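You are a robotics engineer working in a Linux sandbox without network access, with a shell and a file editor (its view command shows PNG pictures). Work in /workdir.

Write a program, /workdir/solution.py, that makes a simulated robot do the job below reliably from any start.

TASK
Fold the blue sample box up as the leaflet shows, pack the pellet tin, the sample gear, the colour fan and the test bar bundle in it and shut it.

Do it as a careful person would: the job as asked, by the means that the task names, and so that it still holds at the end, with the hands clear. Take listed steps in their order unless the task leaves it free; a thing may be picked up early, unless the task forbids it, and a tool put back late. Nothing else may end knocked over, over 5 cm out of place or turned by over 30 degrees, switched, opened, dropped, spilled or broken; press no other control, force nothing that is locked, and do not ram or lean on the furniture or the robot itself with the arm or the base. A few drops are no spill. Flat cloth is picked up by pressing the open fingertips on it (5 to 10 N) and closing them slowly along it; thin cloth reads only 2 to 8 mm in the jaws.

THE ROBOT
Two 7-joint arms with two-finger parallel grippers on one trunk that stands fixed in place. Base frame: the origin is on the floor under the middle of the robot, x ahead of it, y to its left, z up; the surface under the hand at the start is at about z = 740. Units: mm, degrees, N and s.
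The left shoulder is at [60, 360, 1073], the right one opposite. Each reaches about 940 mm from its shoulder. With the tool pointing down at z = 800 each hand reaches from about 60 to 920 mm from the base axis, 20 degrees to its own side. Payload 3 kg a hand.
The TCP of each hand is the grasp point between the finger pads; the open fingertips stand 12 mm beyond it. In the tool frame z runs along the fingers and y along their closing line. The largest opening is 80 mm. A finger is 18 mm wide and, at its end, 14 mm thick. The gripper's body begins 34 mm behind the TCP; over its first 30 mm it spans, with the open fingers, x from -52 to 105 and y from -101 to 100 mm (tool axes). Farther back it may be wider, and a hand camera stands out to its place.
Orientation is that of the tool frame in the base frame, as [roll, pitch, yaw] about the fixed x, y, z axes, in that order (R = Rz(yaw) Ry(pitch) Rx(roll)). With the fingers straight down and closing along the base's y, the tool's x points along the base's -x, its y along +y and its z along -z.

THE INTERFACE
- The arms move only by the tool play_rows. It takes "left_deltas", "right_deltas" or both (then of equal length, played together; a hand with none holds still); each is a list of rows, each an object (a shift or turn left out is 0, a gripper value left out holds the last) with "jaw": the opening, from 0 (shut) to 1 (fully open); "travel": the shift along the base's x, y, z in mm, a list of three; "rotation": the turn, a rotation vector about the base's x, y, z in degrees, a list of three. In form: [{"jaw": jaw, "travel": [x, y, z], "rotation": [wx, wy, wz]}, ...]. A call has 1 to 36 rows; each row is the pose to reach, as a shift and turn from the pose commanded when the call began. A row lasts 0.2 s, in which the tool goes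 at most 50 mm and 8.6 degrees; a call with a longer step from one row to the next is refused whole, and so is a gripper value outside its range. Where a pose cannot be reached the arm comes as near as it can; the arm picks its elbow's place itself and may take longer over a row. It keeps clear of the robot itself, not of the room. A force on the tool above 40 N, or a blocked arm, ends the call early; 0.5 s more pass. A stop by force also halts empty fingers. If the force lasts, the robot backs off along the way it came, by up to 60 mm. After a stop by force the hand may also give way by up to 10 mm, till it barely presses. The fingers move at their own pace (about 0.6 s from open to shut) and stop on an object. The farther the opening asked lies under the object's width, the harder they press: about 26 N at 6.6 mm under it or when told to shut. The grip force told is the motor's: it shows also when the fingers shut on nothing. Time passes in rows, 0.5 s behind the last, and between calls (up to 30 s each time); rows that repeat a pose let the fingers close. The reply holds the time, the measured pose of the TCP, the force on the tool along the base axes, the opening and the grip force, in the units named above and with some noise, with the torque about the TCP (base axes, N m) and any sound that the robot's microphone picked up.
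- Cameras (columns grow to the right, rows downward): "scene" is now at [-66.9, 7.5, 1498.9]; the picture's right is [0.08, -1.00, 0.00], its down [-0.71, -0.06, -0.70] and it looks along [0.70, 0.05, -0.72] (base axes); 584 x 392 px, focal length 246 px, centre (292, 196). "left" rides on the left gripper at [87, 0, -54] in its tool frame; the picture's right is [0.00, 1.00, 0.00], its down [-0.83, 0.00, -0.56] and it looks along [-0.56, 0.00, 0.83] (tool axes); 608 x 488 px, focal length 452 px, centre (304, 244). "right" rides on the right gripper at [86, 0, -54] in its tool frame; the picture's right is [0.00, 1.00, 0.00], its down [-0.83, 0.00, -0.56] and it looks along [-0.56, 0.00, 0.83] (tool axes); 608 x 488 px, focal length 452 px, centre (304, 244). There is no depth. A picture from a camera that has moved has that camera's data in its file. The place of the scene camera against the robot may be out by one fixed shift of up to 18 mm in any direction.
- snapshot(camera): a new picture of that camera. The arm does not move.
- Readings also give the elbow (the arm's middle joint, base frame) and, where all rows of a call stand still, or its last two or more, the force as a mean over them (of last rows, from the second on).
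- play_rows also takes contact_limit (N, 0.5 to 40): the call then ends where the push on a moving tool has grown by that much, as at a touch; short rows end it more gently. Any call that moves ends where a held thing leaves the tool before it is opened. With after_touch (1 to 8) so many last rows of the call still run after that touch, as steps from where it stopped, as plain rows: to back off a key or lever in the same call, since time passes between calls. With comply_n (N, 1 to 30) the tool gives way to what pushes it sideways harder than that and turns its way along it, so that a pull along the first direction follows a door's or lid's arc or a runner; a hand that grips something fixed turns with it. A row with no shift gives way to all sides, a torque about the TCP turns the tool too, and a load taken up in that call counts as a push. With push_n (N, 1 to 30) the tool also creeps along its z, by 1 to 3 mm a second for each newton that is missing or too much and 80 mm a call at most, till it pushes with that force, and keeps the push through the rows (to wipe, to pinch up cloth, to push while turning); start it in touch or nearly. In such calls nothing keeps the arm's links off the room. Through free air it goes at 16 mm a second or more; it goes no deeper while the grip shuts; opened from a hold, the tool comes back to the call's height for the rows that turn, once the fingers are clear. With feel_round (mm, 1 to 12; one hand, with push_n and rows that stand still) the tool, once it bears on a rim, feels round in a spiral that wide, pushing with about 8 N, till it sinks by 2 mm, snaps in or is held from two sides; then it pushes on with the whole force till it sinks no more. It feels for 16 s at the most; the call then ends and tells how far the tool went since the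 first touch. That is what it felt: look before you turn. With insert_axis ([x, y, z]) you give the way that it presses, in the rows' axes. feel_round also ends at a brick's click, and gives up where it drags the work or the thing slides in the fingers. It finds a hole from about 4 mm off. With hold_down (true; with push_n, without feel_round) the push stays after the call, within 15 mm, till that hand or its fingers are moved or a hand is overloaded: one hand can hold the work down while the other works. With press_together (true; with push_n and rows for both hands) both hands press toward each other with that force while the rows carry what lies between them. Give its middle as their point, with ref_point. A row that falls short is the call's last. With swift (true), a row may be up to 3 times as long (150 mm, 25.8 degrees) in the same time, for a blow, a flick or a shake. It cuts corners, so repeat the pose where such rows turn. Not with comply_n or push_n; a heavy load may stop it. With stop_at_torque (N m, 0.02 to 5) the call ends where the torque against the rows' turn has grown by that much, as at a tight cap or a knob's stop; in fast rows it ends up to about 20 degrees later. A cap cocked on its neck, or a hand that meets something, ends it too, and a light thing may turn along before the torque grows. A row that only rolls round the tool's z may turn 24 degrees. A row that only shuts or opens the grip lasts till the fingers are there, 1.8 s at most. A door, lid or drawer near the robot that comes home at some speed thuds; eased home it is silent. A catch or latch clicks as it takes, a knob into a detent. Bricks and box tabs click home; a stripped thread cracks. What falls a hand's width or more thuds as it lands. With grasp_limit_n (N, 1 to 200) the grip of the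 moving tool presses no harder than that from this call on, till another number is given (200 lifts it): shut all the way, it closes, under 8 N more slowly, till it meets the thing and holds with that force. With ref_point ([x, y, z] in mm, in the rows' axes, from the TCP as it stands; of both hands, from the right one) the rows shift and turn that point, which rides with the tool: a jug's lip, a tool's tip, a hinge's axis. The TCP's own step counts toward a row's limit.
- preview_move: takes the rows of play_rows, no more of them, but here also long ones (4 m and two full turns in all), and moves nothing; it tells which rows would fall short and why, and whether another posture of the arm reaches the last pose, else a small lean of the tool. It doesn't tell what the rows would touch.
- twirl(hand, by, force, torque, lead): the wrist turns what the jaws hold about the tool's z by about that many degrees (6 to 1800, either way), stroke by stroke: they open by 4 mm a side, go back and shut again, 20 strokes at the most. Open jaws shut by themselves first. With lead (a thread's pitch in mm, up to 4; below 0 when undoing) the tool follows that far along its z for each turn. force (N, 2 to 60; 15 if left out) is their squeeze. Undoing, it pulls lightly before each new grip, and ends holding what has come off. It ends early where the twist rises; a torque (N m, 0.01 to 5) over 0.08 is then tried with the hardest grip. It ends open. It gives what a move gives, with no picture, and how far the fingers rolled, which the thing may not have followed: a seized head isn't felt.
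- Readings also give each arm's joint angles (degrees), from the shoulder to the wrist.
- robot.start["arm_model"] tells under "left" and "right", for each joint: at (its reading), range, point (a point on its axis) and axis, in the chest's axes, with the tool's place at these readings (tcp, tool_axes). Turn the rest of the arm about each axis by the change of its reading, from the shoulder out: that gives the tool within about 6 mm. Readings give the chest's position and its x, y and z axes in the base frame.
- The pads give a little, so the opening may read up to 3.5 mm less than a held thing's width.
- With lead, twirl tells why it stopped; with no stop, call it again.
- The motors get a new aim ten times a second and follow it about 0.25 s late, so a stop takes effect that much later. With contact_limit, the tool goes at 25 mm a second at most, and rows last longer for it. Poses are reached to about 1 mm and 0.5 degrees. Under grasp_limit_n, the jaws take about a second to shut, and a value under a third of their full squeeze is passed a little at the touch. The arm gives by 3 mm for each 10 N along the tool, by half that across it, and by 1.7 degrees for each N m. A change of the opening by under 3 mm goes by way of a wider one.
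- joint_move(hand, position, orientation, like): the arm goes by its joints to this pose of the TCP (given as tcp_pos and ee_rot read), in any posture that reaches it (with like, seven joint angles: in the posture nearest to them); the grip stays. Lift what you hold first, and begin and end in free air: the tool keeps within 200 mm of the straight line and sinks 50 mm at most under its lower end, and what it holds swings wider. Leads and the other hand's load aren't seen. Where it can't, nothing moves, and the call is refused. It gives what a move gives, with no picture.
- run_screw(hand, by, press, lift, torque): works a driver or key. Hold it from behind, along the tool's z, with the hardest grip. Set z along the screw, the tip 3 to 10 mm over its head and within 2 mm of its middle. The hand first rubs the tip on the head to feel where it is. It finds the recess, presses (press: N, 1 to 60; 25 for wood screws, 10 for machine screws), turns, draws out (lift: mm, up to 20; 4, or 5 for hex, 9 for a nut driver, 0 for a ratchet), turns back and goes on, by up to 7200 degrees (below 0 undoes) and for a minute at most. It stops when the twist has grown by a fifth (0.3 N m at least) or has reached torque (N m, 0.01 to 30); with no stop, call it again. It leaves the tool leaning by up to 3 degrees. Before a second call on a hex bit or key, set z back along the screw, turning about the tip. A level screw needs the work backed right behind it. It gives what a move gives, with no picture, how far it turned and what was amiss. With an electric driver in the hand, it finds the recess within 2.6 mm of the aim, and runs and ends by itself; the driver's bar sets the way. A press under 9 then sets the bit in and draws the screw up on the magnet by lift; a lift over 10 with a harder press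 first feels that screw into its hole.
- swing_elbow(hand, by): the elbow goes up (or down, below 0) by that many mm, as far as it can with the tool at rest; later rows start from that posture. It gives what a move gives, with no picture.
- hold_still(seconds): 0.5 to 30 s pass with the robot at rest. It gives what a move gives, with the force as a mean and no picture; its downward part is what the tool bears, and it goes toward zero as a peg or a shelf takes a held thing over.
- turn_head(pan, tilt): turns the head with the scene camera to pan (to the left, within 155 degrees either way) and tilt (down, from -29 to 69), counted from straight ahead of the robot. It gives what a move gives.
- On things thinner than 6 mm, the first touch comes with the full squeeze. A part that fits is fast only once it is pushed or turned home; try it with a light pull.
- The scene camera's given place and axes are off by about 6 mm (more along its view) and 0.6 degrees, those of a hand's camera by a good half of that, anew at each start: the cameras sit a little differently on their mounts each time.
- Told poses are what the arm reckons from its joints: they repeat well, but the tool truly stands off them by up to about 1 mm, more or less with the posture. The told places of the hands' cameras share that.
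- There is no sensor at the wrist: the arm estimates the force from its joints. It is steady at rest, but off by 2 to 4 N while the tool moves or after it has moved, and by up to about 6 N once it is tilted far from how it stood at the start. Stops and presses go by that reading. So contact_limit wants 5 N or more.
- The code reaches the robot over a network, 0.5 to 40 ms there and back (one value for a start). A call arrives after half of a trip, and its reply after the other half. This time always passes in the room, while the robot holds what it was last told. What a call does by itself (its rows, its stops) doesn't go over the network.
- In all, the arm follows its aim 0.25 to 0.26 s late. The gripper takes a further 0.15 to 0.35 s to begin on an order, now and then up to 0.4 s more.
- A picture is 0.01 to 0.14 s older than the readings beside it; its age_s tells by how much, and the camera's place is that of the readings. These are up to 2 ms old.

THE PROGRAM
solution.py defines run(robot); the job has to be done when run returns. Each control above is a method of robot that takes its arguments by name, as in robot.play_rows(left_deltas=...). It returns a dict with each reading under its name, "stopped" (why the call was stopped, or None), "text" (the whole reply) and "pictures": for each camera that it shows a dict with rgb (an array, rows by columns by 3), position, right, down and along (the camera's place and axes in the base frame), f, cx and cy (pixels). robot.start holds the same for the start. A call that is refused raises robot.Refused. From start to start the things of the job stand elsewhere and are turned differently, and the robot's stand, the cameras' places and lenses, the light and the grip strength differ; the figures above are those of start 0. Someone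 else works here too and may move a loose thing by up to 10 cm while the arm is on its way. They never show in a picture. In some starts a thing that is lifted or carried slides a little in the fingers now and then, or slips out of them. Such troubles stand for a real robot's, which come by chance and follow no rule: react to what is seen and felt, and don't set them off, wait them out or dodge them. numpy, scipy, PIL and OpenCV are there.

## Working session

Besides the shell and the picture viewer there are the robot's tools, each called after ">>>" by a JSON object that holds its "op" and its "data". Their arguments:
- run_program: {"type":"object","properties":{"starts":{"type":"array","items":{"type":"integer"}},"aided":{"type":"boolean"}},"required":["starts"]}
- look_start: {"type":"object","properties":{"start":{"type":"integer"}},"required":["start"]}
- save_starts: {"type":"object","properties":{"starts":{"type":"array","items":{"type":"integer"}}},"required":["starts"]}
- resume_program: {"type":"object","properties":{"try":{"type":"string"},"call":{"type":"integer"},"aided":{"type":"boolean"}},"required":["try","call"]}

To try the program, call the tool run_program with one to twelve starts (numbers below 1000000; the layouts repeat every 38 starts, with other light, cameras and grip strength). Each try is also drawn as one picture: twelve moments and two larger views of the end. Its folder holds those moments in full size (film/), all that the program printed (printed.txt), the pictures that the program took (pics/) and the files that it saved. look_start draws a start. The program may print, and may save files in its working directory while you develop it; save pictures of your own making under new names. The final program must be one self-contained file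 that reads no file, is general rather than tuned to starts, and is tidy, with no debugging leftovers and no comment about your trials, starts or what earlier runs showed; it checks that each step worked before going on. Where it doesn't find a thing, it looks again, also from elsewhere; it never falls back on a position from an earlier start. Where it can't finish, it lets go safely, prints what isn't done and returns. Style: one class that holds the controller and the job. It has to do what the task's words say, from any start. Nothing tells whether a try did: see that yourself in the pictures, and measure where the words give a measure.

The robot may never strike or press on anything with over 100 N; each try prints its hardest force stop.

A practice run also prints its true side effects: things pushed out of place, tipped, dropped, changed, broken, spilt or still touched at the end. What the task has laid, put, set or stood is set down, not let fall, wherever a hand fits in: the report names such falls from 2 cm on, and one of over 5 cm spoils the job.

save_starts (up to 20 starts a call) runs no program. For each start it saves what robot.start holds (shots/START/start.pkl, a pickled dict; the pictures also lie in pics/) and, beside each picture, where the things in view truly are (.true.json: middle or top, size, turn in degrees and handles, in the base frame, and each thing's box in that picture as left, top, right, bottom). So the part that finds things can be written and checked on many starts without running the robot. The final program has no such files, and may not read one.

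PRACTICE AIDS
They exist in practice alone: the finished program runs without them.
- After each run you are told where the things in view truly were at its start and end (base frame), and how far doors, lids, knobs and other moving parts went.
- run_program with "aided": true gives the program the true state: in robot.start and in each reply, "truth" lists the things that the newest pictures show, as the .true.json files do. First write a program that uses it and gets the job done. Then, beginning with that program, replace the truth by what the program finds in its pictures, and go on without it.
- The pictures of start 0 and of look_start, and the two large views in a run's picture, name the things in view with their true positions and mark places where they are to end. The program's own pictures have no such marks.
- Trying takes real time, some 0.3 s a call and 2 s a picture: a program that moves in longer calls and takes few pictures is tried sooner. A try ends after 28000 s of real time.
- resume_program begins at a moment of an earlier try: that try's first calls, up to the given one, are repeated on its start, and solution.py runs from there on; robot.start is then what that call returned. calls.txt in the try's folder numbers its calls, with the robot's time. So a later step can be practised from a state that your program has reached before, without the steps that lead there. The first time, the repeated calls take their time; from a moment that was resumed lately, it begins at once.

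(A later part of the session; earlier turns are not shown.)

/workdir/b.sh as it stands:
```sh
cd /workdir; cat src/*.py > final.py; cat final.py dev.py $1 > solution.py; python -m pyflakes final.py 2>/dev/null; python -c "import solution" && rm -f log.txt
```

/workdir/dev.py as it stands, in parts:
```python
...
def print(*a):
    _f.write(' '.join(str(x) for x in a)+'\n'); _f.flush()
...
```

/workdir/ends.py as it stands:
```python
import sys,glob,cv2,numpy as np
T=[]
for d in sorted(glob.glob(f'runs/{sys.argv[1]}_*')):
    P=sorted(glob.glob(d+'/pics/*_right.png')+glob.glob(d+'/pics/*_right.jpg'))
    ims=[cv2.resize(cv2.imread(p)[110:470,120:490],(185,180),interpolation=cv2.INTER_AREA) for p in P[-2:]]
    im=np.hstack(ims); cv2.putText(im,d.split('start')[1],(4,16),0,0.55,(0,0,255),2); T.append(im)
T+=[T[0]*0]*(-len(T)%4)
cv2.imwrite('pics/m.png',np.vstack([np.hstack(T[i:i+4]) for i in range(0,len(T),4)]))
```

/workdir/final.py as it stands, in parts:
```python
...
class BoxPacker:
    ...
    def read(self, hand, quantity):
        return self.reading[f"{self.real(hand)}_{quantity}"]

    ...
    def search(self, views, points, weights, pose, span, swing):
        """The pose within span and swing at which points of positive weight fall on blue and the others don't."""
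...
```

```bash
cd /workdir; for d in runs/091*; do echo "${d##*start} $(grep '^  table' $d/log.txt | awk '{printf "%s ",$2}') looks $(grep -c '^LOOK.*front wall' $d/log.txt) $(grep -c ^LOOK $d/log.txt) $(grep -E '^Inter|^Stop' $d/log.txt | cut -c1-80)"; done; python - <<'E'
import glob,re
for f in sorted(glob.glob('/workdir/runs/091*/log.txt')):
    L=open(f).read().split('\n')
    idx=[i for i,l in enumerate(L) if re.search(r'l\[.{3,6},5\d\.\d,[56]\d\.\d\].* r\[.{3,6},-[78]\d',l)]
    for i in idx: print(f.split('/')[-2][9:], ' | '.join(re.sub(r'^\s+\d+ \d+s ','',l) for l in L[i-1:i+2])[:260])
    i=[i for i,l in enumerate(L) if re.search(r'r\[(49|5\d)\.\d,-16\d\.\d,7\d\.',l)]
    print('    ',[L[k].split('box')[-1] for k in i])
E
```

```text
124 0.3 0.5 0.2 0.2 0.4 0.5 0.3 0.3  looks 2 21 Interrupted: stopped in row 7 (right hand): the held thing left the tool; the co
Interrupted: stopped in row 9 (right hand): the held thing left the tool; the co
133 3.6 1.1 -0.8 0.1 0.9 0.5 0.0 0.0  looks 2 19 
135 0.0 0.4 0.4 -0.2 0.4 0.4 -0.5 -0.2  looks 2 19 
141 0.1 0.3 0.3 0.4 0.3 0.1 0.3 0.3  looks 2 19 
142 0.3 0.2 0.5 0.3 0.3 0.2 0.2 0.2  looks 2 19 
143 -0.4 0.2 0.1 -0.3 0.2 0.3 0.0 -0.4  looks 2 19 
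144 0.3 1.0 0.6 0.1 0.7 1.0 0.1 0.2  looks 2 19 
162 0.1 0.5 0.2 0.3 0.1 -0.2 0.1 -0.1  looks 3 20 
124 r[-0.0,-76.7,65.3]F[-2,-2,-1]g80 box -1.6,1.6,0.1 BW=89 LID=73 FL=104 | l[0.3,52.7,54.2]F[1,4,2]g80 r[0.3,-81.7,57.5]F[-3,-1,-1]g80 box -1.5,1.6,0.2 LID=82 FL=94 | l[0.3,52.6,52.5]F[1,6,3]g80 box -1.7,1.4,0.0 LID=85 FL=92
     [' 0.4,2.2,0.3 FW=30 WT=22 IW=14']
133 r[-0.0,-76.7,65.8]F[-1,-4,1]g80 box -2.1,2.7,-0.4 LID=73 FL=105 | l[-0.2,52.9,53.7]F[-0,4,1]g80 r[-0.1,-81.3,58.1]F[-1,-4,2]g80 box -2.0,2.8,-0.3 LID=80 FL=99 | l[0.1,52.8,52.0]F[0,6,2]g80 box -1.9,2.6,-0.3 BW=88 LID=85 FL=93
     [' 1.2,1.6,0.4 FW=33 WT=18 IW=14']
135 r[-0.2,-75.7,65.7]F[1,-3,-1]g80 box -0.3,2.1,-0.2 BW=89 LID=72 FL=102 | l[0.3,52.2,53.7]F[-0,3,3]g80 r[-0.5,-80.8,57.8]F[1,0,-0]g80 box -0.3,2.0,-0.2 LID=81 FL=94 | l[0.6,51.9,51.8]F[-0,3,3]g80 box -0.4,1.2,-0.2 LID=84
     [' 0.9,1.7,0.4 FW=30 WT=21 IW=14']
141 r[0.2,-76.8,65.8]F[-2,-3,-2]g80 box -1.4,1.4,-0.1 BW=89 LID=73 FL=105 | l[0.3,53.1,54.3]F[1,3,4]g80 r[-0.3,-81.8,58.3]F[-2,-2,-1]g80 box -1.1,2.2,0.0 LID=81 FL=95 | l[0.1,52.7,52.5]F[1,4,2]g80 box -1.5,1.5,-0.1 LID=85 FL=92
     [' -0.0,1.5,0.2 FW=33 WT=16 IW=14']
142 r[-0.2,-76.5,65.3]F[-1,-5,-1]g80 box -2.2,2.9,-0.1 FL=104 | l[-0.2,52.8,54.1]F[0,2,1]g80 r[-0.3,-81.6,57.8]F[-1,-1,-0]g80 box -2.0,2.9,0.1 LID=80 FL=96 | l[-0.1,52.3,52.5]F[1,3,1]g80 box -1.9,2.1,0.2 LID=84 FL=94
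     [' -0.9,0.9,0.1 FW=30 WT=22 IW=14']
143 r[-0.5,-76.3,65.5]F[-4,-5,1]g80 box -0.2,2.2,0.2 LID=72 FL=105 | l[1.7,53.0,54.1]F[-1,3,3]g80 r[0.2,-81.5,57.7]F[-3,-3,2]g80 box -0.3,2.2,0.1 BW=88 LID=81 FL=94 | l[1.6,52.2,52.8]F[-2,4,3]g80 box -0.4,1.3,-0.0 LID=84
     [' 1.9,1.3,0.2 FW=32 WT=18 IW=14']
144 r[0.0,-76.6,65.5]F[1,-4,0]g80 box -0.6,2.4,0.2 FL=104 | l[0.5,53.0,54.0]F[-2,5,1]g80 r[-0.5,-81.7,57.3]F[1,-4,-1]g80 box -0.5,2.4,0.2 LID=80 FL=97 | l[0.4,52.9,52.2]F[-2,6,0]g80 box -0.4,2.4,0.2 BW=89 LID=84 FL=94
     [' 0.5,3.6,0.3 FW=30 WT=23 IW=14']
162 r[0.2,-77.0,65.3]F[-1,-5,0]g80 box -0.3,3.4,0.2 FL=104 | l[0.4,53.1,54.4]F[0,3,3]g80 r[0.8,-82.0,57.7]F[-1,-2,-0]g80 box -0.3,3.5,0.3 LID=80 FL=96 | l[0.4,52.6,52.9]F[-0,6,3]g80 box -0.3,3.4,0.3 BW=89 LID=84 FL=94
     [' -0.3,-2.0,0.1 FW=5 WT=5 IW=-2', ' -0.6,-2.7,-0.3 FW=39 WT=18 IW=8']
```

```bash
cd /workdir && ./b.sh; cp final.py solution.py; cp final.py final_092.py; rm -rf src_092; cp -r src src_092; grep -n -i -E "truth|open\(|pickle|debug|start [0-9]|trial" solution.py; md5sum solution.py
```

```text
21ef63e9220cff5c35764c0be31b9e7a  solution.py
```

>>> {"op": "run_program", "data": {"starts": [145,146,147,148,149,150,152,153,154,155,156,189]}}

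```text
start 145: the program ran to its end; ended at 930 s after 424 calls; force stops 1, the hardest at 40 N; side effects: none; picture: runs/092_start145/film.png
truly, at the start (base frame, mm): blue sample box middle [667.0, -35.0, 741.0], turned 31.0 degrees; pellet tin middle [617.0, -287.0, 749.0], turned 4.0 degrees; blue sample box inside top [666.0, -34.0, 743.0], turned 31.0 degrees; sample gear middle [486.0, -230.0, 748.0], turned 148.0 degrees; colour fan middle [555.0, 403.0, 748.0], turned -134.0 degrees; test bar bundle middle [671.0, 375.0, 748.0], turned -102.0 degrees; blue sample box lid flap middle [503.0, 241.0, 741.0], turned to 0.0 degrees (shut 90.0, open 0.0); blue sample box lid middle [555.0, 153.0, 741.0], turned to 0.0 degrees (shut 90.0, open 0.0); blue sample box right lid wing middle [645.0, 211.0, 741.0], turned to 0.0 degrees (shut 90.0, open 0.0); blue sample box left front ear middle [624.0, -192.0, 741.0], turned to -0.0 degrees (shut 90.0, open 0.0); blue sample box left side middle [567.0, -95.0, 741.0], turned to 0.0 degrees (shut 90.0, open 0.0); blue sample box left lid wing middle [462.0, 101.0, 741.0], turned to 0.0 degrees (shut 90.0, open 0.0); blue sample box back wall middle [610.0, 61.0, 741.0], turned to -0.0 degrees (shut 90.0, open 0.0); blue sample box left back ear middle [510.0, 1.0, 741.0], turned to 0.0 degrees (shut 90.0, open 0.0); blue sample box right back ear middle [711.0, 121.0, 741.0], turned to 0.0 degrees (shut 90.0, open 0.0); blue sample box front wall middle [725.0, -132.0, 741.0], turned to -0.0 degrees (shut 90.0, open 0.0)
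truly, at the end (base frame, mm): blue sample box middle [590.0, 12.0, 741.0], turned 8.0 degrees
truly, parts that move: blue sample box lid flap turns from 90 (shut) to 0 (open) degrees: 0 at the start, -0.4 to 104.1 on the way, 85.2 at the end; blue sample box lid turns from 90 (shut) to 0 (open) degrees: 0 at the start, -2.5 to 94.6 on the way, 94.6 at the end; blue sample box right lid wing turns from 90 (shut) to 0 (open) degrees: 0 at the start, 0 to 163.5 on the way, 97.3 at the end; blue sample box left front ear turns from 90 (shut) to 0 (open) degrees: -0 at the start, -53.4 to 154.7 on the way, 89.6 at the end; blue sample box left side turns from 90 (shut) to 0 (open) degrees: 0 at the start, -0.1 to 154.8 on the way, 89.7 at the end; blue sample box left lid wing turns from 90 (shut) to 0 (open) degrees: 0 at the start, -0.1 to 161 on the way, 95.8 at the end; blue sample box back wall turns from 90 (shut) to 0 (open) degrees: -0 at the start, -0.6 to 90.6 on the way, 87.7 at the end; blue sample box left back ear turns from 90 (shut) to 0 (open) degrees: 0 at the start, -59.1 to 157.8 on the way, 89.5 at the end
Interrupted: stopped in row 11 (left hand): the force on the tool passed its limit at 40 N (the readings are from after the stop); the commanded pose is now the measured one
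The box is folded, packed and shut.

start 146: the program ran to its end; ended at 876 s after 402 calls; force stops 0; side effects: none; picture: runs/092_start146/film.png
truly, at the start (base frame, mm): blue sample box middle [617.0, -140.0, 741.0], turned 15.0 degrees; pellet tin middle [706.0, -424.0, 749.0], turned 20.0 degrees; blue sample box inside top [617.0, -139.0, 743.0], turned 15.0 degrees; sample gear middle [463.0, -390.0, 748.0], turned 58.0 degrees; colour fan middle [699.0, 349.0, 748.0], turned 80.0 degrees; test bar bundle middle [771.0, 148.0, 748.0], turned 41.0 degrees; blue sample box right lid wing middle [664.0, 102.0, 741.0], turned to 0.0 degrees (shut 90.0, open 0.0); blue sample box lid flap middle [535.0, 171.0, 741.0], turned to 0.0 degrees (shut 90.0, open 0.0); blue sample box lid middle [562.0, 72.0, 741.0], turned to 0.0 degrees (shut 90.0, open 0.0); blue sample box right back ear middle [702.0, -3.0, 741.0], turned to 0.0 degrees (shut 90.0, open 0.0); blue sample box back wall middle [589.0, -32.0, 741.0], turned to -0.0 degrees (shut 90.0, open 0.0); blue sample box left front ear middle [533.0, -279.0, 741.0], turned to -0.0 degrees (shut 90.0, open 0.0); blue sample box left lid wing middle [457.0, 48.0, 741.0], turned to 0.0 degrees (shut 90.0, open 0.0); blue sample box inner wall middle [660.0, -304.0, 741.0], turned to -0.0 degrees (shut 90.0, open 0.0); blue sample box wall top middle [653.0, -277.0, 741.0], turned to -0.0 degrees (shut 90.0, open 0.0); blue sample box front wall middle [646.0, -249.0, 741.0], turned to -0.0 degrees (shut 90.0, open 0.0)
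truly, at the end (base frame, mm): blue sample box inside top [509.0, 7.0, 743.0], turned 2.0 degrees
truly, parts that move: blue sample box right lid wing turns from 90 (shut) to 0 (open) degrees: 0 at the start, 0 to 163.6 on the way, 97.4 at the end; blue sample box lid flap turns from 90 (shut) to 0 (open) degrees: 0 at the start, -0.3 to 105.7 on the way, 85.1 at the end; blue sample box lid turns from 90 (shut) to 0 (open) degrees: 0 at the start, -2.5 to 94.6 on the way, 94.6 at the end; blue sample box right back ear turns from 90 (shut) to 0 (open) degrees: 0 at the start, -54.2 to 158.7 on the way, 89.5 at the end; blue sample box back wall turns from 90 (shut) to 0 (open) degrees: -0 at the start, -1.1 to 90.6 on the way, 87.7 at the end; blue sample box left front ear turns from 90 (shut) to 0 (open) degrees: -0 at the start, -52.2 to 155.8 on the way, 89.6 at the end; blue sample box left lid wing turns from 90 (shut) to 0 (open) degrees: 0 at the start, -0.1 to 161.2 on the way, 95.8 at the end; blue sample box inner wall turns from 90 (shut) to 0 (open) degrees: -0 at the start, -0 to 109.4 on the way, 90.6 at the end
The box is folded, packed and shut.

start 147: the program ran to its end; ended at 902 s after 417 calls; force stops 0; side effects: none; picture: runs/092_start147/film.png
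truly, at the start (base frame, mm): blue sample box middle [649.0, 9.0, 741.0], turned -11.0 degrees; pellet tin middle [690.0, -294.0, 749.0], turned -109.0 degrees; blue sample box inside top [650.0, 11.0, 743.0], turned -11.0 degrees; sample gear middle [564.0, -275.0, 748.0], turned 106.0 degrees; colour fan middle [553.0, 352.0, 748.0], turned -121.0 degrees; test bar bundle middle [748.0, 428.0, 748.0], turned -107.0 degrees; blue sample box inner wall middle [618.0, -158.0, 741.0], turned to -0.0 degrees (shut 90.0, open 0.0); blue sample box wall top middle [624.0, -130.0, 741.0], turned to -0.0 degrees (shut 90.0, open 0.0); blue sample box front wall middle [629.0, -101.0, 741.0], turned to -0.0 degrees (shut 90.0, open 0.0); blue sample box right front ear middle [744.0, -123.0, 741.0], turned to -0.0 degrees (shut 90.0, open 0.0); blue sample box left front ear middle [514.0, -80.0, 741.0], turned to -0.0 degrees (shut 90.0, open 0.0); blue sample box left lid wing middle [585.0, 247.0, 741.0], turned to 0.0 degrees (shut 90.0, open 0.0); blue sample box left back ear middle [555.0, 140.0, 741.0], turned to 0.0 degrees (shut 90.0, open 0.0); blue sample box right side middle [765.0, -13.0, 741.0], turned to 0.0 degrees (shut 90.0, open 0.0); blue sample box left side middle [534.0, 31.0, 741.0], turned to 0.0 degrees (shut 90.0, open 0.0); blue sample box lid middle [690.0, 224.0, 741.0], turned to 0.0 degrees (shut 90.0, open 0.0)
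truly, at the end (base frame, mm): blue sample box middle [596.0, 9.0, 741.0], turned 2.0 degrees
truly, parts that move: blue sample box inner wall turns from 90 (shut) to 0 (open) degrees: -0 at the start, -0 to 109.6 on the way, 89.9 at the end; blue sample box wall top turns from 90 (shut) to 0 (open) degrees: -0 at the start, -0.1 to 99.1 on the way, 89.3 at the end; blue sample box front wall turns from 90 (shut) to 0 (open) degrees: -0 at the start, -0 to 90.5 on the way, 89.4 at the end; blue sample box right front ear turns from 90 (shut) to 0 (open) degrees: -0 at the start, -55.3 to 156.6 on the way, 89.6 at the end; blue sample box left front ear turns from 90 (shut) to 0 (open) degrees: -0 at the start, -52.9 to 156.2 on the way, 89.6 at the end; blue sample box left lid wing turns from 90 (shut) to 0 (open) degrees: 0 at the start, -0.7 to 161.3 on the way, 95.8 at the end; blue sample box left back ear turns from 90 (shut) to 0 (open) degrees: 0 at the start, -57.6 to 158.6 on the way, 89.5 at the end; blue sample box right side turns from 90 (shut) to 0 (open) degrees: 0 at the start, 0 to 153.7 on the way, 90 at the end
The box is folded, packed and shut.

start 148: the program ran to its end; ended at 951 s after 428 calls; force stops 0; side effects: none; picture: runs/092_start148/film.png
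truly, at the start (base frame, mm): blue sample box middle [501.0, -25.0, 741.0], turned -10.0 degrees; pellet tin middle [512.0, -294.0, 749.0], turned 150.0 degrees; blue sample box inside top [501.0, -23.0, 743.0], turned -10.0 degrees; sample gear middle [422.0, -341.0, 748.0], turned -7.0 degrees; colour fan middle [380.0, 318.0, 748.0], turned 101.0 degrees; test bar bundle middle [596.0, 424.0, 748.0], turned -85.0 degrees; blue sample box lid middle [540.0, 191.0, 741.0], turned to 0.0 degrees (shut 90.0, open 0.0); blue sample box left lid wing middle [436.0, 213.0, 741.0], turned to 0.0 degrees (shut 90.0, open 0.0); blue sample box right front ear middle [596.0, -156.0, 741.0], turned to -0.0 degrees (shut 90.0, open 0.0); blue sample box back wall middle [521.0, 86.0, 741.0], turned to -0.0 degrees (shut 90.0, open 0.0); blue sample box left back ear middle [406.0, 106.0, 741.0], turned to 0.0 degrees (shut 90.0, open 0.0); blue sample box lid flap middle [559.0, 292.0, 741.0], turned to 0.0 degrees (shut 90.0, open 0.0); blue sample box wall top middle [475.0, -164.0, 741.0], turned to -0.0 degrees (shut 90.0, open 0.0); blue sample box inner wall middle [470.0, -192.0, 741.0], turned to -0.0 degrees (shut 90.0, open 0.0); blue sample box front wall middle [481.0, -135.0, 741.0], turned to -0.0 degrees (shut 90.0, open 0.0); blue sample box right side middle [616.0, -46.0, 741.0], turned to 0.0 degrees (shut 90.0, open 0.0)
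truly, at the end (base frame, mm): 
truly, parts that move: blue sample box lid turns from 90 (shut) to 0 (open) degrees: 0 at the start, -2.5 to 94.3 on the way, 94.3 at the end; blue sample box left lid wing turns from 90 (shut) to 0 (open) degrees: 0 at the start, -0.2 to 162 on the way, 96.3 at the end; blue sample box right front ear turns from 90 (shut) to 0 (open) degrees: -0 at the start, -56.2 to 153.9 on the way, 89.6 at the end; blue sample box back wall turns from 90 (shut) to 0 (open) degrees: -0 at the start, -1 to 90.6 on the way, 88 at the end; blue sample box left back ear turns from 90 (shut) to 0 (open) degrees: 0 at the start, -57.2 to 159.9 on the way, 93.1 at the end; blue sample box lid flap turns from 90 (shut) to 0 (open) degrees: 0 at the start, -0.6 to 104 on the way, 85.5 at the end; blue sample box wall top turns from 90 (shut) to 0 (open) degrees: -0 at the start, -0.1 to 98 on the way, 88.9 at the end; blue sample box inner wall turns from 90 (shut) to 0 (open) degrees: -0 at the start, -2.6 to 108.8 on the way, 90.3 at the end
The box is folded, packed and shut.

start 149: the program ran to its end; ended at 879 s after 390 calls; force stops 0; side effects: none; picture: runs/092_start149/film.png
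truly, at the start (base frame, mm): blue sample box middle [550.0, -38.0, 741.0], turned -4.0 degrees; pellet tin middle [578.0, -322.0, 749.0], turned -131.0 degrees; blue sample box inside top [550.0, -37.0, 743.0], turned -4.0 degrees; sample gear middle [651.0, -425.0, 748.0], turned 154.0 degrees; colour fan middle [658.0, 387.0, 748.0], turned 57.0 degrees; test bar bundle middle [522.0, 367.0, 748.0], turned -136.0 degrees; blue sample box lid flap middle [571.0, 283.0, 741.0], turned to 0.0 degrees (shut 90.0, open 0.0); blue sample box left lid wing middle [458.0, 191.0, 741.0], turned to 0.0 degrees (shut 90.0, open 0.0); blue sample box lid middle [564.0, 180.0, 741.0], turned to 0.0 degrees (shut 90.0, open 0.0); blue sample box wall top middle [540.0, -179.0, 741.0], turned to -0.0 degrees (shut 90.0, open 0.0); blue sample box inner wall middle [538.0, -208.0, 741.0], turned to -0.0 degrees (shut 90.0, open 0.0); blue sample box front wall middle [542.0, -150.0, 741.0], turned to -0.0 degrees (shut 90.0, open 0.0); blue sample box right front ear middle [659.0, -158.0, 741.0], turned to -0.0 degrees (shut 90.0, open 0.0); blue sample box right lid wing middle [671.0, 177.0, 741.0], turned to 0.0 degrees (shut 90.0, open 0.0); blue sample box left back ear middle [440.0, 81.0, 741.0], turned to 0.0 degrees (shut 90.0, open 0.0); blue sample box back wall middle [557.0, 74.0, 741.0], turned to -0.0 degrees (shut 90.0, open 0.0)
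truly, at the end (base frame, mm): blue sample box middle [507.0, 11.0, 741.0], turned 2.0 degrees; blue sample box inside top [507.0, 12.0, 743.0], turned 2.0 degrees
truly, parts that move: blue sample box lid flap turns from 90 (shut) to 0 (open) degrees: 0 at the start, -0.6 to 104.8 on the way, 85.1 at the end; blue sample box left lid wing turns from 90 (shut) to 0 (open) degrees: 0 at the start, -0.1 to 161.8 on the way, 96.2 at the end; blue sample box lid turns from 90 (shut) to 0 (open) degrees: 0 at the start, -2.5 to 94.6 on the way, 94.6 at the end; blue sample box wall top turns from 90 (shut) to 0 (open) degrees: -0 at the start, -0.1 to 100.5 on the way, 89.2 at the end; blue sample box inner wall turns from 90 (shut) to 0 (open) degrees: -0 at the start, -0 to 109.3 on the way, 90 at the end; blue sample box front wall turns from 90 (shut) to 0 (open) degrees: -0 at the start, -0 to 90.5 on the way, 89.4 at the end; blue sample box right front ear turns from 90 (shut) to 0 (open) degrees: -0 at the start, -55.8 to 158.5 on the way, 89.6 at the end; blue sample box right lid wing turns from 90 (shut) to 0 (open) degrees: 0 at the start, -0.1 to 163.6 on the way, 97.2 at the end
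The box is folded, packed and shut.

start 150: the program ran to its end; ended at 864 s after 386 calls; force stops 0; side effects: none; picture: runs/092_start150/film.png
truly, at the start (base frame, mm): blue sample box middle [607.0, 82.0, 741.0], turned 9.0 degrees; pellet tin middle [610.0, -198.0, 749.0], turned -112.0 degrees; blue sample box inside top [607.0, 84.0, 743.0], turned 9.0 degrees; sample gear middle [671.0, -313.0, 748.0], turned 43.0 degrees; colour fan middle [542.0, 498.0, 748.0], turned 124.0 degrees; test bar bundle middle [760.0, 473.0, 748.0], turned -167.0 degrees; blue sample box lid middle [573.0, 299.0, 741.0], turned to 0.0 degrees (shut 90.0, open 0.0); blue sample box lid flap middle [558.0, 400.0, 741.0], turned to 0.0 degrees (shut 90.0, open 0.0); blue sample box right lid wing middle [678.0, 318.0, 741.0], turned to 0.0 degrees (shut 90.0, open 0.0); blue sample box inner wall middle [633.0, -86.0, 741.0], turned to -0.0 degrees (shut 90.0, open 0.0); blue sample box wall top middle [628.0, -58.0, 741.0], turned to -0.0 degrees (shut 90.0, open 0.0); blue sample box left lid wing middle [467.0, 286.0, 741.0], turned to 0.0 degrees (shut 90.0, open 0.0); blue sample box front wall middle [624.0, -29.0, 741.0], turned to -0.0 degrees (shut 90.0, open 0.0); blue sample box back wall middle [590.0, 193.0, 741.0], turned to -0.0 degrees (shut 90.0, open 0.0); blue sample box right back ear middle [705.0, 210.0, 741.0], turned to 0.0 degrees (shut 90.0, open 0.0); blue sample box right front ear middle [740.0, -11.0, 741.0], turned to -0.0 degrees (shut 90.0, open 0.0)
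truly, at the end (base frame, mm): 
truly, parts that move: blue sample box lid turns from 90 (shut) to 0 (open) degrees: 0 at the start, -2.5 to 94.6 on the way, 94.6 at the end; blue sample box lid flap turns from 90 (shut) to 0 (open) degrees: 0 at the start, -0.3 to 104 on the way, 85.1 at the end; blue sample box right lid wing turns from 90 (shut) to 0 (open) degrees: 0 at the start, -0.1 to 161.6 on the way, 96 at the end; blue sample box inner wall turns from 90 (shut) to 0 (open) degrees: -0 at the start, -0 to 108.9 on the way, 91.1 at the end; blue sample box wall top turns from 90 (shut) to 0 (open) degrees: -0 at the start, -0 to 97.6 on the way, 88.1 at the end; blue sample box left lid wing turns from 90 (shut) to 0 (open) degrees: 0 at the start, -0.5 to 160.9 on the way, 95.7 at the end; blue sample box front wall turns from 90 (shut) to 0 (open) degrees: -0 at the start, -0.5 to 90.4 on the way, 89.4 at the end; blue sample box back wall turns from 90 (shut) to 0 (open) degrees: -0 at the start, -1.4 to 90.6 on the way, 87.7 at the end
The box is folded, packed and shut.

start 152: the program ran to its end; ended at 925 s after 434 calls; force stops 0; side effects: none; picture: runs/092_start152/film.png
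truly, at the start (base frame, mm): blue sample box middle [618.0, 35.0, 741.0], turned 16.0 degrees; pellet tin middle [589.0, -271.0, 749.0], turned -36.0 degrees; blue sample box inside top [617.0, 37.0, 743.0], turned 16.0 degrees; sample gear middle [726.0, -230.0, 748.0], turned 174.0 degrees; colour fan middle [639.0, 438.0, 748.0], turned -140.0 degrees; test bar bundle middle [752.0, 361.0, 748.0], turned -43.0 degrees; blue sample box inner wall middle [664.0, -128.0, 741.0], turned to 0.0 degrees (shut 90.0, open 0.0); blue sample box wall top middle [657.0, -100.0, 741.0], turned to -0.0 degrees (shut 90.0, open 0.0); blue sample box front wall middle [649.0, -73.0, 741.0], turned to -0.0 degrees (shut 90.0, open 0.0); blue sample box left front ear middle [536.0, -105.0, 741.0], turned to -0.0 degrees (shut 90.0, open 0.0); blue sample box lid middle [558.0, 246.0, 741.0], turned to 0.0 degrees (shut 90.0, open 0.0); blue sample box lid flap middle [530.0, 345.0, 741.0], turned to 0.0 degrees (shut 90.0, open 0.0); blue sample box right front ear middle [761.0, -41.0, 741.0], turned to -0.0 degrees (shut 90.0, open 0.0); blue sample box left lid wing middle [454.0, 220.0, 741.0], turned to 0.0 degrees (shut 90.0, open 0.0); blue sample box right lid wing middle [660.0, 279.0, 741.0], turned to 0.0 degrees (shut 90.0, open 0.0); blue sample box back wall middle [587.0, 143.0, 741.0], turned to -0.0 degrees (shut 90.0, open 0.0)
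truly, at the end (base frame, mm): 
truly, parts that move: blue sample box inner wall turns from 90 (shut) to 0 (open) degrees: 0 at the start, 0 to 106.3 on the way, 90.4 at the end; blue sample box wall top turns from 90 (shut) to 0 (open) degrees: -0 at the start, -0.1 to 98.4 on the way, 88.8 at the end; blue sample box front wall turns from 90 (shut) to 0 (open) degrees: -0 at the start, -0 to 90.5 on the way, 89.4 at the end; blue sample box left front ear turns from 90 (shut) to 0 (open) degrees: -0 at the start, -53.1 to 157.6 on the way, 89.6 at the end; blue sample box lid turns from 90 (shut) to 0 (open) degrees: 0 at the start, -2.5 to 94.6 on the way, 94.6 at the end; blue sample box lid flap turns from 90 (shut) to 0 (open) degrees: 0 at the start, -0.4 to 105.4 on the way, 85.1 at the end; blue sample box right front ear turns from 90 (shut) to 0 (open) degrees: -0 at the start, -56.1 to 157.1 on the way, 89.6 at the end; blue sample box left lid wing turns from 90 (shut) to 0 (open) degrees: 0 at the start, -0.8 to 161.6 on the way, 96.1 at the end
Interrupted: stopped in row 9 (left hand): the held thing left the tool; the commanded pose is now the measured one
The box is folded, packed and shut.

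start 153: the program ran to its end; ended at 881 s after 406 calls; force stops 0; side effects: none; picture: runs/092_start153/film.png
truly, at the start (base frame, mm): blue sample box middle [583.0, -43.0, 741.0], turned -9.0 degrees; pellet tin middle [528.0, -331.0, 749.0], turned 38.0 degrees; blue sample box inside top [584.0, -42.0, 743.0], turned -9.0 degrees; sample gear middle [747.0, -253.0, 748.0], turned -10.0 degrees; colour fan middle [467.0, 320.0, 748.0], turned 172.0 degrees; test bar bundle middle [750.0, 389.0, 748.0], turned 115.0 degrees; blue sample box inner wall middle [555.0, -211.0, 741.0], turned to -0.0 degrees (shut 90.0, open 0.0); blue sample box wall top middle [560.0, -183.0, 741.0], turned to -0.0 degrees (shut 90.0, open 0.0); blue sample box left front ear middle [449.0, -135.0, 741.0], turned to -0.0 degrees (shut 90.0, open 0.0); blue sample box front wall middle [565.0, -154.0, 741.0], turned to -0.0 degrees (shut 90.0, open 0.0); blue sample box left lid wing middle [515.0, 194.0, 741.0], turned to 0.0 degrees (shut 90.0, open 0.0); blue sample box left side middle [468.0, -24.0, 741.0], turned to 0.0 degrees (shut 90.0, open 0.0); blue sample box right front ear middle [680.0, -174.0, 741.0], turned to -0.0 degrees (shut 90.0, open 0.0); blue sample box left back ear middle [486.0, 86.0, 741.0], turned to 0.0 degrees (shut 90.0, open 0.0); blue sample box lid middle [619.0, 173.0, 741.0], turned to 0.0 degrees (shut 90.0, open 0.0); blue sample box lid flap middle [636.0, 274.0, 741.0], turned to 0.0 degrees (shut 90.0, open 0.0)
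truly, at the end (base frame, mm): blue sample box inside top [545.0, 11.0, 743.0], turned 2.0 degrees
truly, parts that move: blue sample box inner wall turns from 90 (shut) to 0 (open) degrees: -0 at the start, -0 to 109.9 on the way, 91.4 at the end; blue sample box wall top turns from 90 (shut) to 0 (open) degrees: -0 at the start, -0 to 98.8 on the way, 87.9 at the end; blue sample box left front ear turns from 90 (shut) to 0 (open) degrees: -0 at the start, -53.4 to 155.3 on the way, 89.6 at the end; blue sample box front wall turns from 90 (shut) to 0 (open) degrees: -0 at the start, -0 to 90.5 on the way, 89.4 at the end; blue sample box left lid wing turns from 90 (shut) to 0 (open) degrees: 0 at the start, -0.1 to 162.7 on the way, 96.8 at the end; blue sample box left side turns from 90 (shut) to 0 (open) degrees: 0 at the start, 0 to 154.7 on the way, 89.7 at the end; blue sample box right front ear turns from 90 (shut) to 0 (open) degrees: -0 at the start, -55.4 to 157.9 on the way, 89.6 at the end; blue sample box left back ear turns from 90 (shut) to 0 (open) degrees: 0 at the start, -58.8 to 156.8 on the way, 89.7 at the end
The box is folded, packed and shut.

start 154: the program ran to its end; ended at 848 s after 376 calls; force stops 0; side effects: none; picture: runs/092_start154/film.png
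truly, at the start (base frame, mm): blue sample box middle [649.0, -116.0, 741.0], turned 22.0 degrees; pellet tin middle [486.0, -369.0, 749.0], turned 80.0 degrees; blue sample box inside top [648.0, -114.0, 743.0], turned 22.0 degrees; sample gear middle [752.0, -430.0, 748.0], turned 95.0 degrees; colour fan middle [627.0, 333.0, 748.0], turned -12.0 degrees; test bar bundle middle [489.0, 279.0, 748.0], turned -143.0 degrees; blue sample box left front ear middle [583.0, -264.0, 741.0], turned to -0.0 degrees (shut 90.0, open 0.0); blue sample box left side middle [540.0, -160.0, 741.0], turned to 0.0 degrees (shut 90.0, open 0.0); blue sample box lid flap middle [528.0, 182.0, 741.0], turned to 0.0 degrees (shut 90.0, open 0.0); blue sample box front wall middle [691.0, -220.0, 741.0], turned to -0.0 degrees (shut 90.0, open 0.0); blue sample box lid middle [566.0, 88.0, 741.0], turned to 0.0 degrees (shut 90.0, open 0.0); blue sample box wall top middle [702.0, -246.0, 741.0], turned to -0.0 degrees (shut 90.0, open 0.0); blue sample box inner wall middle [713.0, -273.0, 741.0], turned to 0.0 degrees (shut 90.0, open 0.0); blue sample box left lid wing middle [466.0, 50.0, 741.0], turned to 0.0 degrees (shut 90.0, open 0.0); blue sample box right lid wing middle [664.0, 131.0, 741.0], turned to 0.0 degrees (shut 90.0, open 0.0); blue sample box left back ear middle [499.0, -56.0, 741.0], turned to 0.0 degrees (shut 90.0, open 0.0)
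truly, at the end (base frame, mm): blue sample box middle [556.0, 7.0, 741.0], turned 3.0 degrees
truly, parts that move: blue sample box left front ear turns from 90 (shut) to 0 (open) degrees: -0 at the start, -52.5 to 156.8 on the way, 89.6 at the end; blue sample box left side turns from 90 (shut) to 0 (open) degrees: 0 at the start, -0.1 to 154.4 on the way, 89.6 at the end; blue sample box lid flap turns from 90 (shut) to 0 (open) degrees: 0 at the start, -0.4 to 105.6 on the way, 85.1 at the end; blue sample box front wall turns from 90 (shut) to 0 (open) degrees: -0 at the start, -0 to 90.5 on the way, 89.4 at the end; blue sample box lid turns from 90 (shut) to 0 (open) degrees: 0 at the start, -2.5 to 94.6 on the way, 94.6 at the end; blue sample box wall top turns from 90 (shut) to 0 (open) degrees: -0 at the start, -0.1 to 99.2 on the way, 89.3 at the end; blue sample box inner wall turns from 90 (shut) to 0 (open) degrees: 0 at the start, 0 to 107.9 on the way, 89.9 at the end; blue sample box left lid wing turns from 90 (shut) to 0 (open) degrees: 0 at the start, -0.2 to 162.1 on the way, 96.3 at the end
The box is folded, packed and shut.

start 155: the program ran to its end; ended at 863 s after 395 calls; force stops 0; side effects: none; picture: runs/092_start155/film.png
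truly, at the start (base frame, mm): blue sample box middle [680.0, -79.0, 741.0], turned 5.0 degrees; pellet tin middle [551.0, -295.0, 749.0], turned -156.0 degrees; blue sample box inside top [680.0, -77.0, 743.0], turned 5.0 degrees; sample gear middle [585.0, -383.0, 748.0], turned -81.0 degrees; colour fan middle [760.0, 391.0, 748.0], turned -156.0 degrees; test bar bundle middle [882.0, 208.0, 748.0], turned -41.0 degrees; blue sample box left front ear middle [573.0, -201.0, 741.0], turned to -0.0 degrees (shut 90.0, open 0.0); blue sample box lid flap middle [652.0, 242.0, 741.0], turned to 0.0 degrees (shut 90.0, open 0.0); blue sample box left lid wing middle [554.0, 134.0, 741.0], turned to 0.0 degrees (shut 90.0, open 0.0); blue sample box inner wall middle [695.0, -248.0, 741.0], turned to -0.0 degrees (shut 90.0, open 0.0); blue sample box lid middle [661.0, 140.0, 741.0], turned to 0.0 degrees (shut 90.0, open 0.0); blue sample box wall top middle [692.0, -219.0, 741.0], turned to -0.0 degrees (shut 90.0, open 0.0); blue sample box front wall middle [690.0, -191.0, 741.0], turned to -0.0 degrees (shut 90.0, open 0.0); blue sample box left side middle [563.0, -89.0, 741.0], turned to 0.0 degrees (shut 90.0, open 0.0); blue sample box right lid wing middle [767.0, 152.0, 741.0], turned to 0.0 degrees (shut 90.0, open 0.0); blue sample box left back ear middle [553.0, 22.0, 741.0], turned to 0.0 degrees (shut 90.0, open 0.0)
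truly, at the end (base frame, mm): blue sample box middle [592.0, 10.0, 741.0], turned 3.0 degrees
truly, parts that move: blue sample box left front ear turns from 90 (shut) to 0 (open) degrees: -0 at the start, -52.7 to 156.1 on the way, 89.6 at the end; blue sample box lid flap turns from 90 (shut) to 0 (open) degrees: 0 at the start, -0.1 to 104.8 on the way, 85.1 at the end; blue sample box left lid wing turns from 90 (shut) to 0 (open) degrees: 0 at the start, -0.8 to 162.2 on the way, 96.1 at the end; blue sample box inner wall turns from 90 (shut) to 0 (open) degrees: -0 at the start, -0 to 111.3 on the way, 90.8 at the end; blue sample box lid turns from 90 (shut) to 0 (open) degrees: 0 at the start, -2.7 to 94.6 on the way, 94.6 at the end; blue sample box wall top turns from 90 (shut) to 0 (open) degrees: -0 at the start, -0.1 to 99.1 on the way, 88.4 at the end; blue sample box front wall turns from 90 (shut) to 0 (open) degrees: -0 at the start, -0 to 90.5 on the way, 89.4 at the end; blue sample box left side turns from 90 (shut) to 0 (open) degrees: 0 at the start, -0.4 to 154.4 on the way, 89.6 at the end
The box is folded, packed and shut.

start 156: the program ran to its end; ended at 890 s after 401 calls; force stops 0; side effects: none; picture: runs/092_start156/film.png
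truly, at the start (base frame, mm): blue sample box middle [537.0, -134.0, 741.0], turned 4.0 degrees; pellet tin middle [824.0, -393.0, 749.0], turned 66.0 degrees; blue sample box inside top [537.0, -133.0, 743.0], turned 4.0 degrees; sample gear middle [562.0, -463.0, 748.0], turned 61.0 degrees; colour fan middle [523.0, 295.0, 748.0], turned -147.0 degrees; test bar bundle middle [815.0, 240.0, 748.0], turned -10.0 degrees; blue sample box inner wall middle [549.0, -304.0, 741.0], turned to -0.0 degrees (shut 90.0, open 0.0); blue sample box lid middle [522.0, 84.0, 741.0], turned to 0.0 degrees (shut 90.0, open 0.0); blue sample box left lid wing middle [415.0, 80.0, 741.0], turned to 0.0 degrees (shut 90.0, open 0.0); blue sample box wall top middle [547.0, -275.0, 741.0], turned to -0.0 degrees (shut 90.0, open 0.0); blue sample box back wall middle [529.0, -22.0, 741.0], turned to -0.0 degrees (shut 90.0, open 0.0); blue sample box lid flap middle [515.0, 186.0, 741.0], turned to 0.0 degrees (shut 90.0, open 0.0); blue sample box left back ear middle [413.0, -31.0, 741.0], turned to 0.0 degrees (shut 90.0, open 0.0); blue sample box front wall middle [545.0, -246.0, 741.0], turned to -0.0 degrees (shut 90.0, open 0.0); blue sample box right lid wing middle [628.0, 95.0, 741.0], turned to 0.0 degrees (shut 90.0, open 0.0); blue sample box left front ear middle [428.0, -255.0, 741.0], turned to -0.0 degrees (shut 90.0, open 0.0)
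truly, at the end (base frame, mm): blue sample box inside top [526.0, 7.0, 743.0], turned 3.0 degrees
truly, parts that move: blue sample box inner wall turns from 90 (shut) to 0 (open) degrees: -0 at the start, -2.4 to 108.7 on the way, 90.6 at the end; blue sample box lid turns from 90 (shut) to 0 (open) degrees: 0 at the start, -2.5 to 94.6 on the way, 94.6 at the end; blue sample box left lid wing turns from 90 (shut) to 0 (open) degrees: 0 at the start, 0 to 161.8 on the way, 96.3 at the end; blue sample box wall top turns from 90 (shut) to 0 (open) degrees: -0 at the start, -0.1 to 93.4 on the way, 88.7 at the end; blue sample box back wall turns from 90 (shut) to 0 (open) degrees: -0 at the start, -0.8 to 90.6 on the way, 87.7 at the end; blue sample box lid flap turns from 90 (shut) to 0 (open) degrees: 0 at the start, -0.5 to 103.4 on the way, 85.1 at the end; blue sample box left back ear turns from 90 (shut) to 0 (open) degrees: 0 at the start, -57.5 to 159.2 on the way, 89.9 at the end; blue sample box front wall turns from 90 (shut) to 0 (open) degrees: -0 at the start, -0 to 90.7 on the way, 89.4 at the end
The box is folded, packed and shut.

start 189: the program ran to its end; ended at 891 s after 404 calls; force stops 0; side effects: none; picture: runs/092_start189/film.png
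truly, at the start (base frame, mm): blue sample box middle [625.0, -54.0, 741.0], turned 162.0 degrees; pellet tin middle [603.0, -493.0, 749.0], turned 17.0 degrees; blue sample box inside top [625.0, -56.0, 743.0], turned 162.0 degrees; sample gear middle [713.0, -422.0, 748.0], turned 20.0 degrees; colour fan middle [509.0, 266.0, 748.0], turned -90.0 degrees; test bar bundle middle [694.0, 308.0, 748.0], turned 171.0 degrees; blue sample box lid middle [558.0, -263.0, 741.0], turned to 0.0 degrees (shut 90.0, open 0.0); blue sample box lid flap middle [527.0, -361.0, 741.0], turned to 0.0 degrees (shut 90.0, open 0.0); blue sample box left lid wing middle [659.0, -299.0, 741.0], turned to 0.0 degrees (shut 90.0, open 0.0); blue sample box right front ear middle [548.0, 88.0, 741.0], turned to -0.0 degrees (shut 90.0, open 0.0); blue sample box inner wall middle [677.0, 107.0, 741.0], turned to 0.0 degrees (shut 90.0, open 0.0); blue sample box wall top middle [668.0, 80.0, 741.0], turned to -0.0 degrees (shut 90.0, open 0.0); blue sample box front wall middle [659.0, 53.0, 741.0], turned to -0.0 degrees (shut 90.0, open 0.0); blue sample box right lid wing middle [455.0, -234.0, 741.0], turned to 0.0 degrees (shut 90.0, open 0.0); blue sample box back wall middle [591.0, -161.0, 741.0], turned to 0.0 degrees (shut 90.0, open 0.0); blue sample box left back ear middle [702.0, -196.0, 741.0], turned to 0.0 degrees (shut 90.0, open 0.0)
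truly, at the end (base frame, mm): 
truly, parts that move: blue sample box lid turns from 90 (shut) to 0 (open) degrees: 0 at the start, -2.5 to 94.6 on the way, 94.6 at the end; blue sample box lid flap turns from 90 (shut) to 0 (open) degrees: 0 at the start, -0.4 to 104.2 on the way, 85.1 at the end; blue sample box left lid wing turns from 90 (shut) to 0 (open) degrees: 0 at the start, 0 to 163.5 on the way, 97.2 at the end; blue sample box right front ear turns from 90 (shut) to 0 (open) degrees: -0 at the start, -52.8 to 155.3 on the way, 89.6 at the end; blue sample box inner wall turns from 90 (shut) to 0 (open) degrees: 0 at the start, 0 to 110.7 on the way, 91.9 at the end; blue sample box wall top turns from 90 (shut) to 0 (open) degrees: -0 at the start, -0.1 to 99.1 on the way, 87.3 at the end; blue sample box front wall turns from 90 (shut) to 0 (open) degrees: -0 at the start, -0 to 90.5 on the way, 89.4 at the end; blue sample box right lid wing turns from 90 (shut) to 0 (open) degrees: 0 at the start, -0.3 to 161.1 on the way, 95.7 at the end
The box is folded, packed and shut.
```

```bash
cd /workdir && python ends.py 092; python - <<'E'
for r in ('092_start145',):
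    L=[l.split() for l in open(f'runs/{r}/calls.txt')]
    out=[];prev=0
    for i,l in enumerate(L):
        if l[3]=='snapshot' and L[i-1][3]!='snapshot': out.append(f"{l[0]}@{float(l[1]):.0f}({i-prev})"); prev=i
    print(r,' '.join(out[:22]))
E
for d in runs/08[458]* runs/09[01]*; do echo "$(grep -m1 -B1 '^LOOK.*near side' $d/log.txt >/dev/null; awk '/^LOOK/{p=$0} /l\[3[789]\..,(9|10|11)\..,1[012]\..\].*r\[-1[34]/{print $3,$4; getline; getline; print $3; exit}' $d/log.txt | tr '\n' ' ' | cut -c1-0 2>/dev/null)" >/dev/null; done; grep -h -B1 -E 'r\[-6.*NS=1[45]' runs/08[458]*/log.txt runs/09[01]*/log.txt | grep -c handgap; grep -h '!!handgap' runs/091*/log.txt | sort | uniq -c
```

```text
092_start145 3@4(2) 9@15(6) 13@23(4) 15@26(2) 17@28(2) 25@38(8) 28@43(3) 30@45(2) 32@47(2) 40@58(8) 43@67(3) 45@69(2) 47@71(2) 55@81(8) 58@86(3) 60@88(2) 62@90(2) 70@100(8) 73@108(3) 84@134(11) 101@167(17) 119@215(18)
0
      1   !!handgap 1
      1   !!handgap 2
      3   !!handgap 3
      4   !!handgap 4
     10   !!handgap 6
     16   !!handgap 7
     11   !!handgap 8
```

View /workdir/pics/m.png

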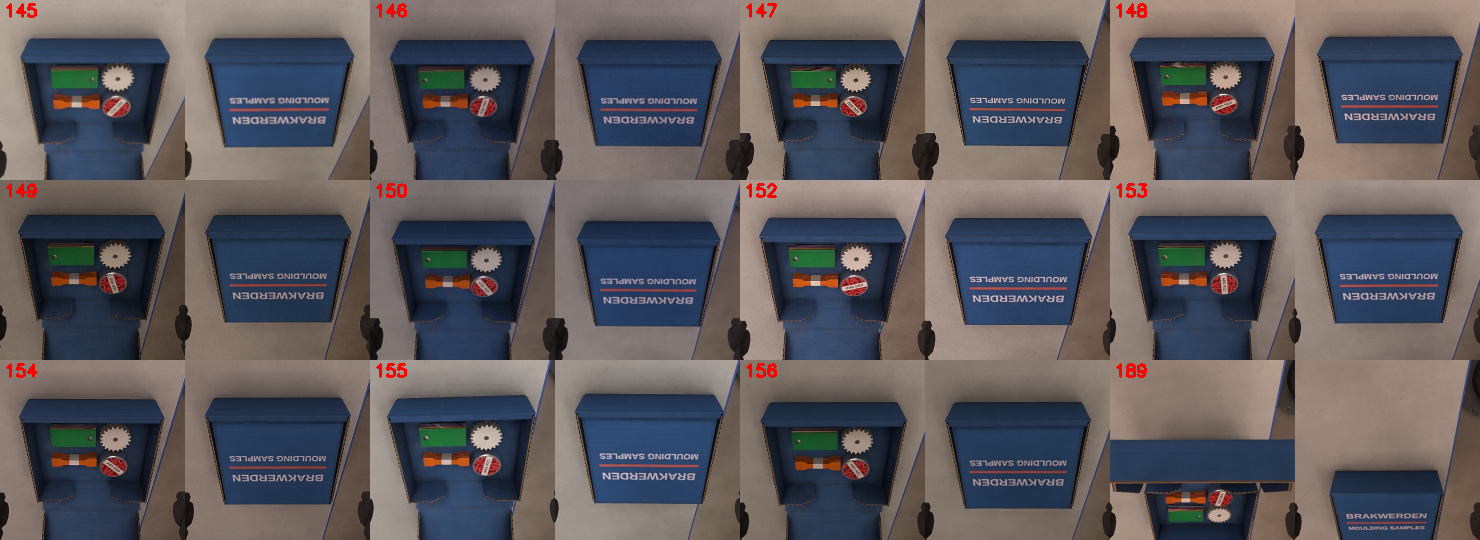

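```bash
cd /workdir && sed -n 84,101p runs/092_start145/calls.txt | tr '\n' ';'; cat > solution.py <<'E'
def run(robot):
    r=robot.start
    for k in ('left_tcp_pos','left_force','left_wrist_torque','left_joint angles','left_elbow','right_tcp_pos','right_force','right_joint angles','right_elbow','stopped'): print(k,r[k])
    for c in ('scene','left','right'): r=robot.snapshot(camera=c)
    for t in r['truth']:
        if t['name'] in('blue sample box','blue sample box left side'): print({k:t[k] for k in t if k in('centre','yaw','tilt','now')})
E
```

```text
84 133.5 s snapshot;85 133.6 s snapshot;86 133.6 s snapshot;87 140.1 s play_rows;88 142.0 s play_rows;89 143.0 s play_rows;90 145.1 s play_rows;91 146.3 s play_rows;92 147.4 s play_rows;93 148.6 s play_rows;94 149.5 s play_rows;95 151.3 s play_rows;96 153.0 s play_rows;97 155.2 s play_rows;98 157.9 s play_rows;99 163.6 s play_rows;100 166.9 s joint_move;101 166.9 s snapshot;
```

>>> {"op": "resume_program", "data": {"try": "092_start145", "call": 97, "aided": true}}

```text
start 145: the program ran to its end; ended at 155 s after 3 calls; force stops 0; side effects: sb box is still touched; sb box left side is still touched; picture: runs/093_start145/film.png
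truly, at the start (base frame, mm): blue sample box middle [667.0, -35.0, 741.0], turned 31.0 degrees; pellet tin middle [617.0, -287.0, 749.0], turned 4.0 degrees; blue sample box inside top [666.0, -34.0, 743.0], turned 31.0 degrees; sample gear middle [486.0, -230.0, 748.0], turned 148.0 degrees; colour fan middle [555.0, 403.0, 748.0], turned -134.0 degrees; test bar bundle middle [671.0, 375.0, 748.0], turned -102.0 degrees; blue sample box lid flap middle [503.0, 241.0, 741.0], turned to 0.0 degrees (shut 90.0, open 0.0); blue sample box lid middle [555.0, 153.0, 741.0], turned to 0.0 degrees (shut 90.0, open 0.0); blue sample box right lid wing middle [645.0, 211.0, 741.0], turned to 0.0 degrees (shut 90.0, open 0.0); blue sample box left front ear middle [624.0, -192.0, 741.0], turned to -0.0 degrees (shut 90.0, open 0.0); blue sample box left side middle [567.0, -95.0, 741.0], turned to 0.0 degrees (shut 90.0, open 0.0); blue sample box left lid wing middle [462.0, 101.0, 741.0], turned to 0.0 degrees (shut 90.0, open 0.0); blue sample box back wall middle [610.0, 61.0, 741.0], turned to -0.0 degrees (shut 90.0, open 0.0); blue sample box left back ear middle [510.0, 1.0, 741.0], turned to 0.0 degrees (shut 90.0, open 0.0); blue sample box right back ear middle [711.0, 121.0, 741.0], turned to 0.0 degrees (shut 90.0, open 0.0); blue sample box front wall middle [725.0, -132.0, 741.0], turned to -0.0 degrees (shut 90.0, open 0.0)
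truly, at the end (base frame, mm): blue sample box middle [555.0, 2.0, 741.0], turned 4.0 degrees; blue sample box inside top [555.0, 3.0, 743.0], turned 4.0 degrees; sample gear middle [497.0, -334.0, 748.0], turned 147.0 degrees; colour fan middle [560.0, 544.0, 748.0], turned -133.0 degrees; test bar bundle middle [678.0, 461.0, 748.0], turned -103.0 degrees; blue sample box left side middle [441.0, -7.0, 751.0], turned to 22.9 degrees (shut 90.0, open 0.0); blue sample box left front ear middle [449.0, -119.0, 751.0], turned to 0.1 degrees (shut 90.0, open 0.0); blue sample box back wall middle [547.0, 114.0, 741.0], turned to 0.1 degrees (shut 90.0, open 0.0); blue sample box right back ear middle [664.0, 122.0, 742.0], turned to 0.1 degrees (shut 90.0, open 0.0); blue sample box front wall middle [564.0, -110.0, 742.0], turned to 0.0 degrees (shut 90.0, open 0.0); blue sample box wall top middle [566.0, -139.0, 742.0], turned to -0.1 degrees (shut 90.0, open 0.0); blue sample box left back ear middle [433.0, 105.0, 751.0], turned to 0.2 degrees (shut 90.0, open 0.0); blue sample box inner wall middle [568.0, -167.0, 742.0], turned to 0.2 degrees (shut 90.0, open 0.0); blue sample box lid middle [539.0, 220.0, 742.0], turned to -0.1 degrees (shut 90.0, open 0.0); blue sample box right lid wing middle [646.0, 232.0, 742.0], turned to 0.0 degrees (shut 90.0, open 0.0); blue sample box left lid wing middle [432.0, 216.0, 742.0], turned to 0.1 degrees (shut 90.0, open 0.0)
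truly, parts that move: blue sample box lid flap turns from 90 (shut) to 0 (open) degrees: 0 at the start, 0 to 0.1 on the way, 0 at the end; blue sample box lid turns from 90 (shut) to 0 (open) degrees: 0 at the start, -0.1 to 0 on the way, -0.1 at the end; blue sample box right lid wing turns from 90 (shut) to 0 (open) degrees: 0 at the start, 0 to 0 on the way, 0 at the end; blue sample box left front ear turns from 90 (shut) to 0 (open) degrees: -0 at the start, -0 to 0.1 on the way, 0.1 at the end; blue sample box left side turns from 90 (shut) to 0 (open) degrees: 0 at the start, -0.1 to 26.6 on the way, 22.9 at the end; blue sample box left lid wing turns from 90 (shut) to 0 (open) degrees: 0 at the start, 0 to 0.1 on the way, 0.1 at the end; blue sample box back wall turns from 90 (shut) to 0 (open) degrees: -0 at the start, -0 to 0.1 on the way, 0.1 at the end; blue sample box left back ear turns from 90 (shut) to 0 (open) degrees: 0 at the start, 0 to 0.2 on the way, 0.2 at the end
left_tcp_pos [599.6, 13.2, 757.2]
left_force [4.8, -1.8, 24.2]
left_wrist_torque [0.29, -0.43, 0.17]
left_joint angles [6.2, 58.2, 29.9, 83.0, -13.9, 64.7, 40.5]
left_elbow [360.0, 286.0, 1179.1]
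right_tcp_pos [410.3, -52.3, 767.4]
right_force [-7.9, -0.8, -1.0]
right_joint angles [30.5, 25.6, 3.9, 140.3, -62.6, 8.4, 91.3]
right_elbow [239.1, -248.0, 1322.0]
stopped None
{'centre': [555.0, 2.0, 741.0], 'yaw': 4.0, 'tilt': 0}
{'centre': [441.0, -7.0, 751.0], 'now': 22.9}
```

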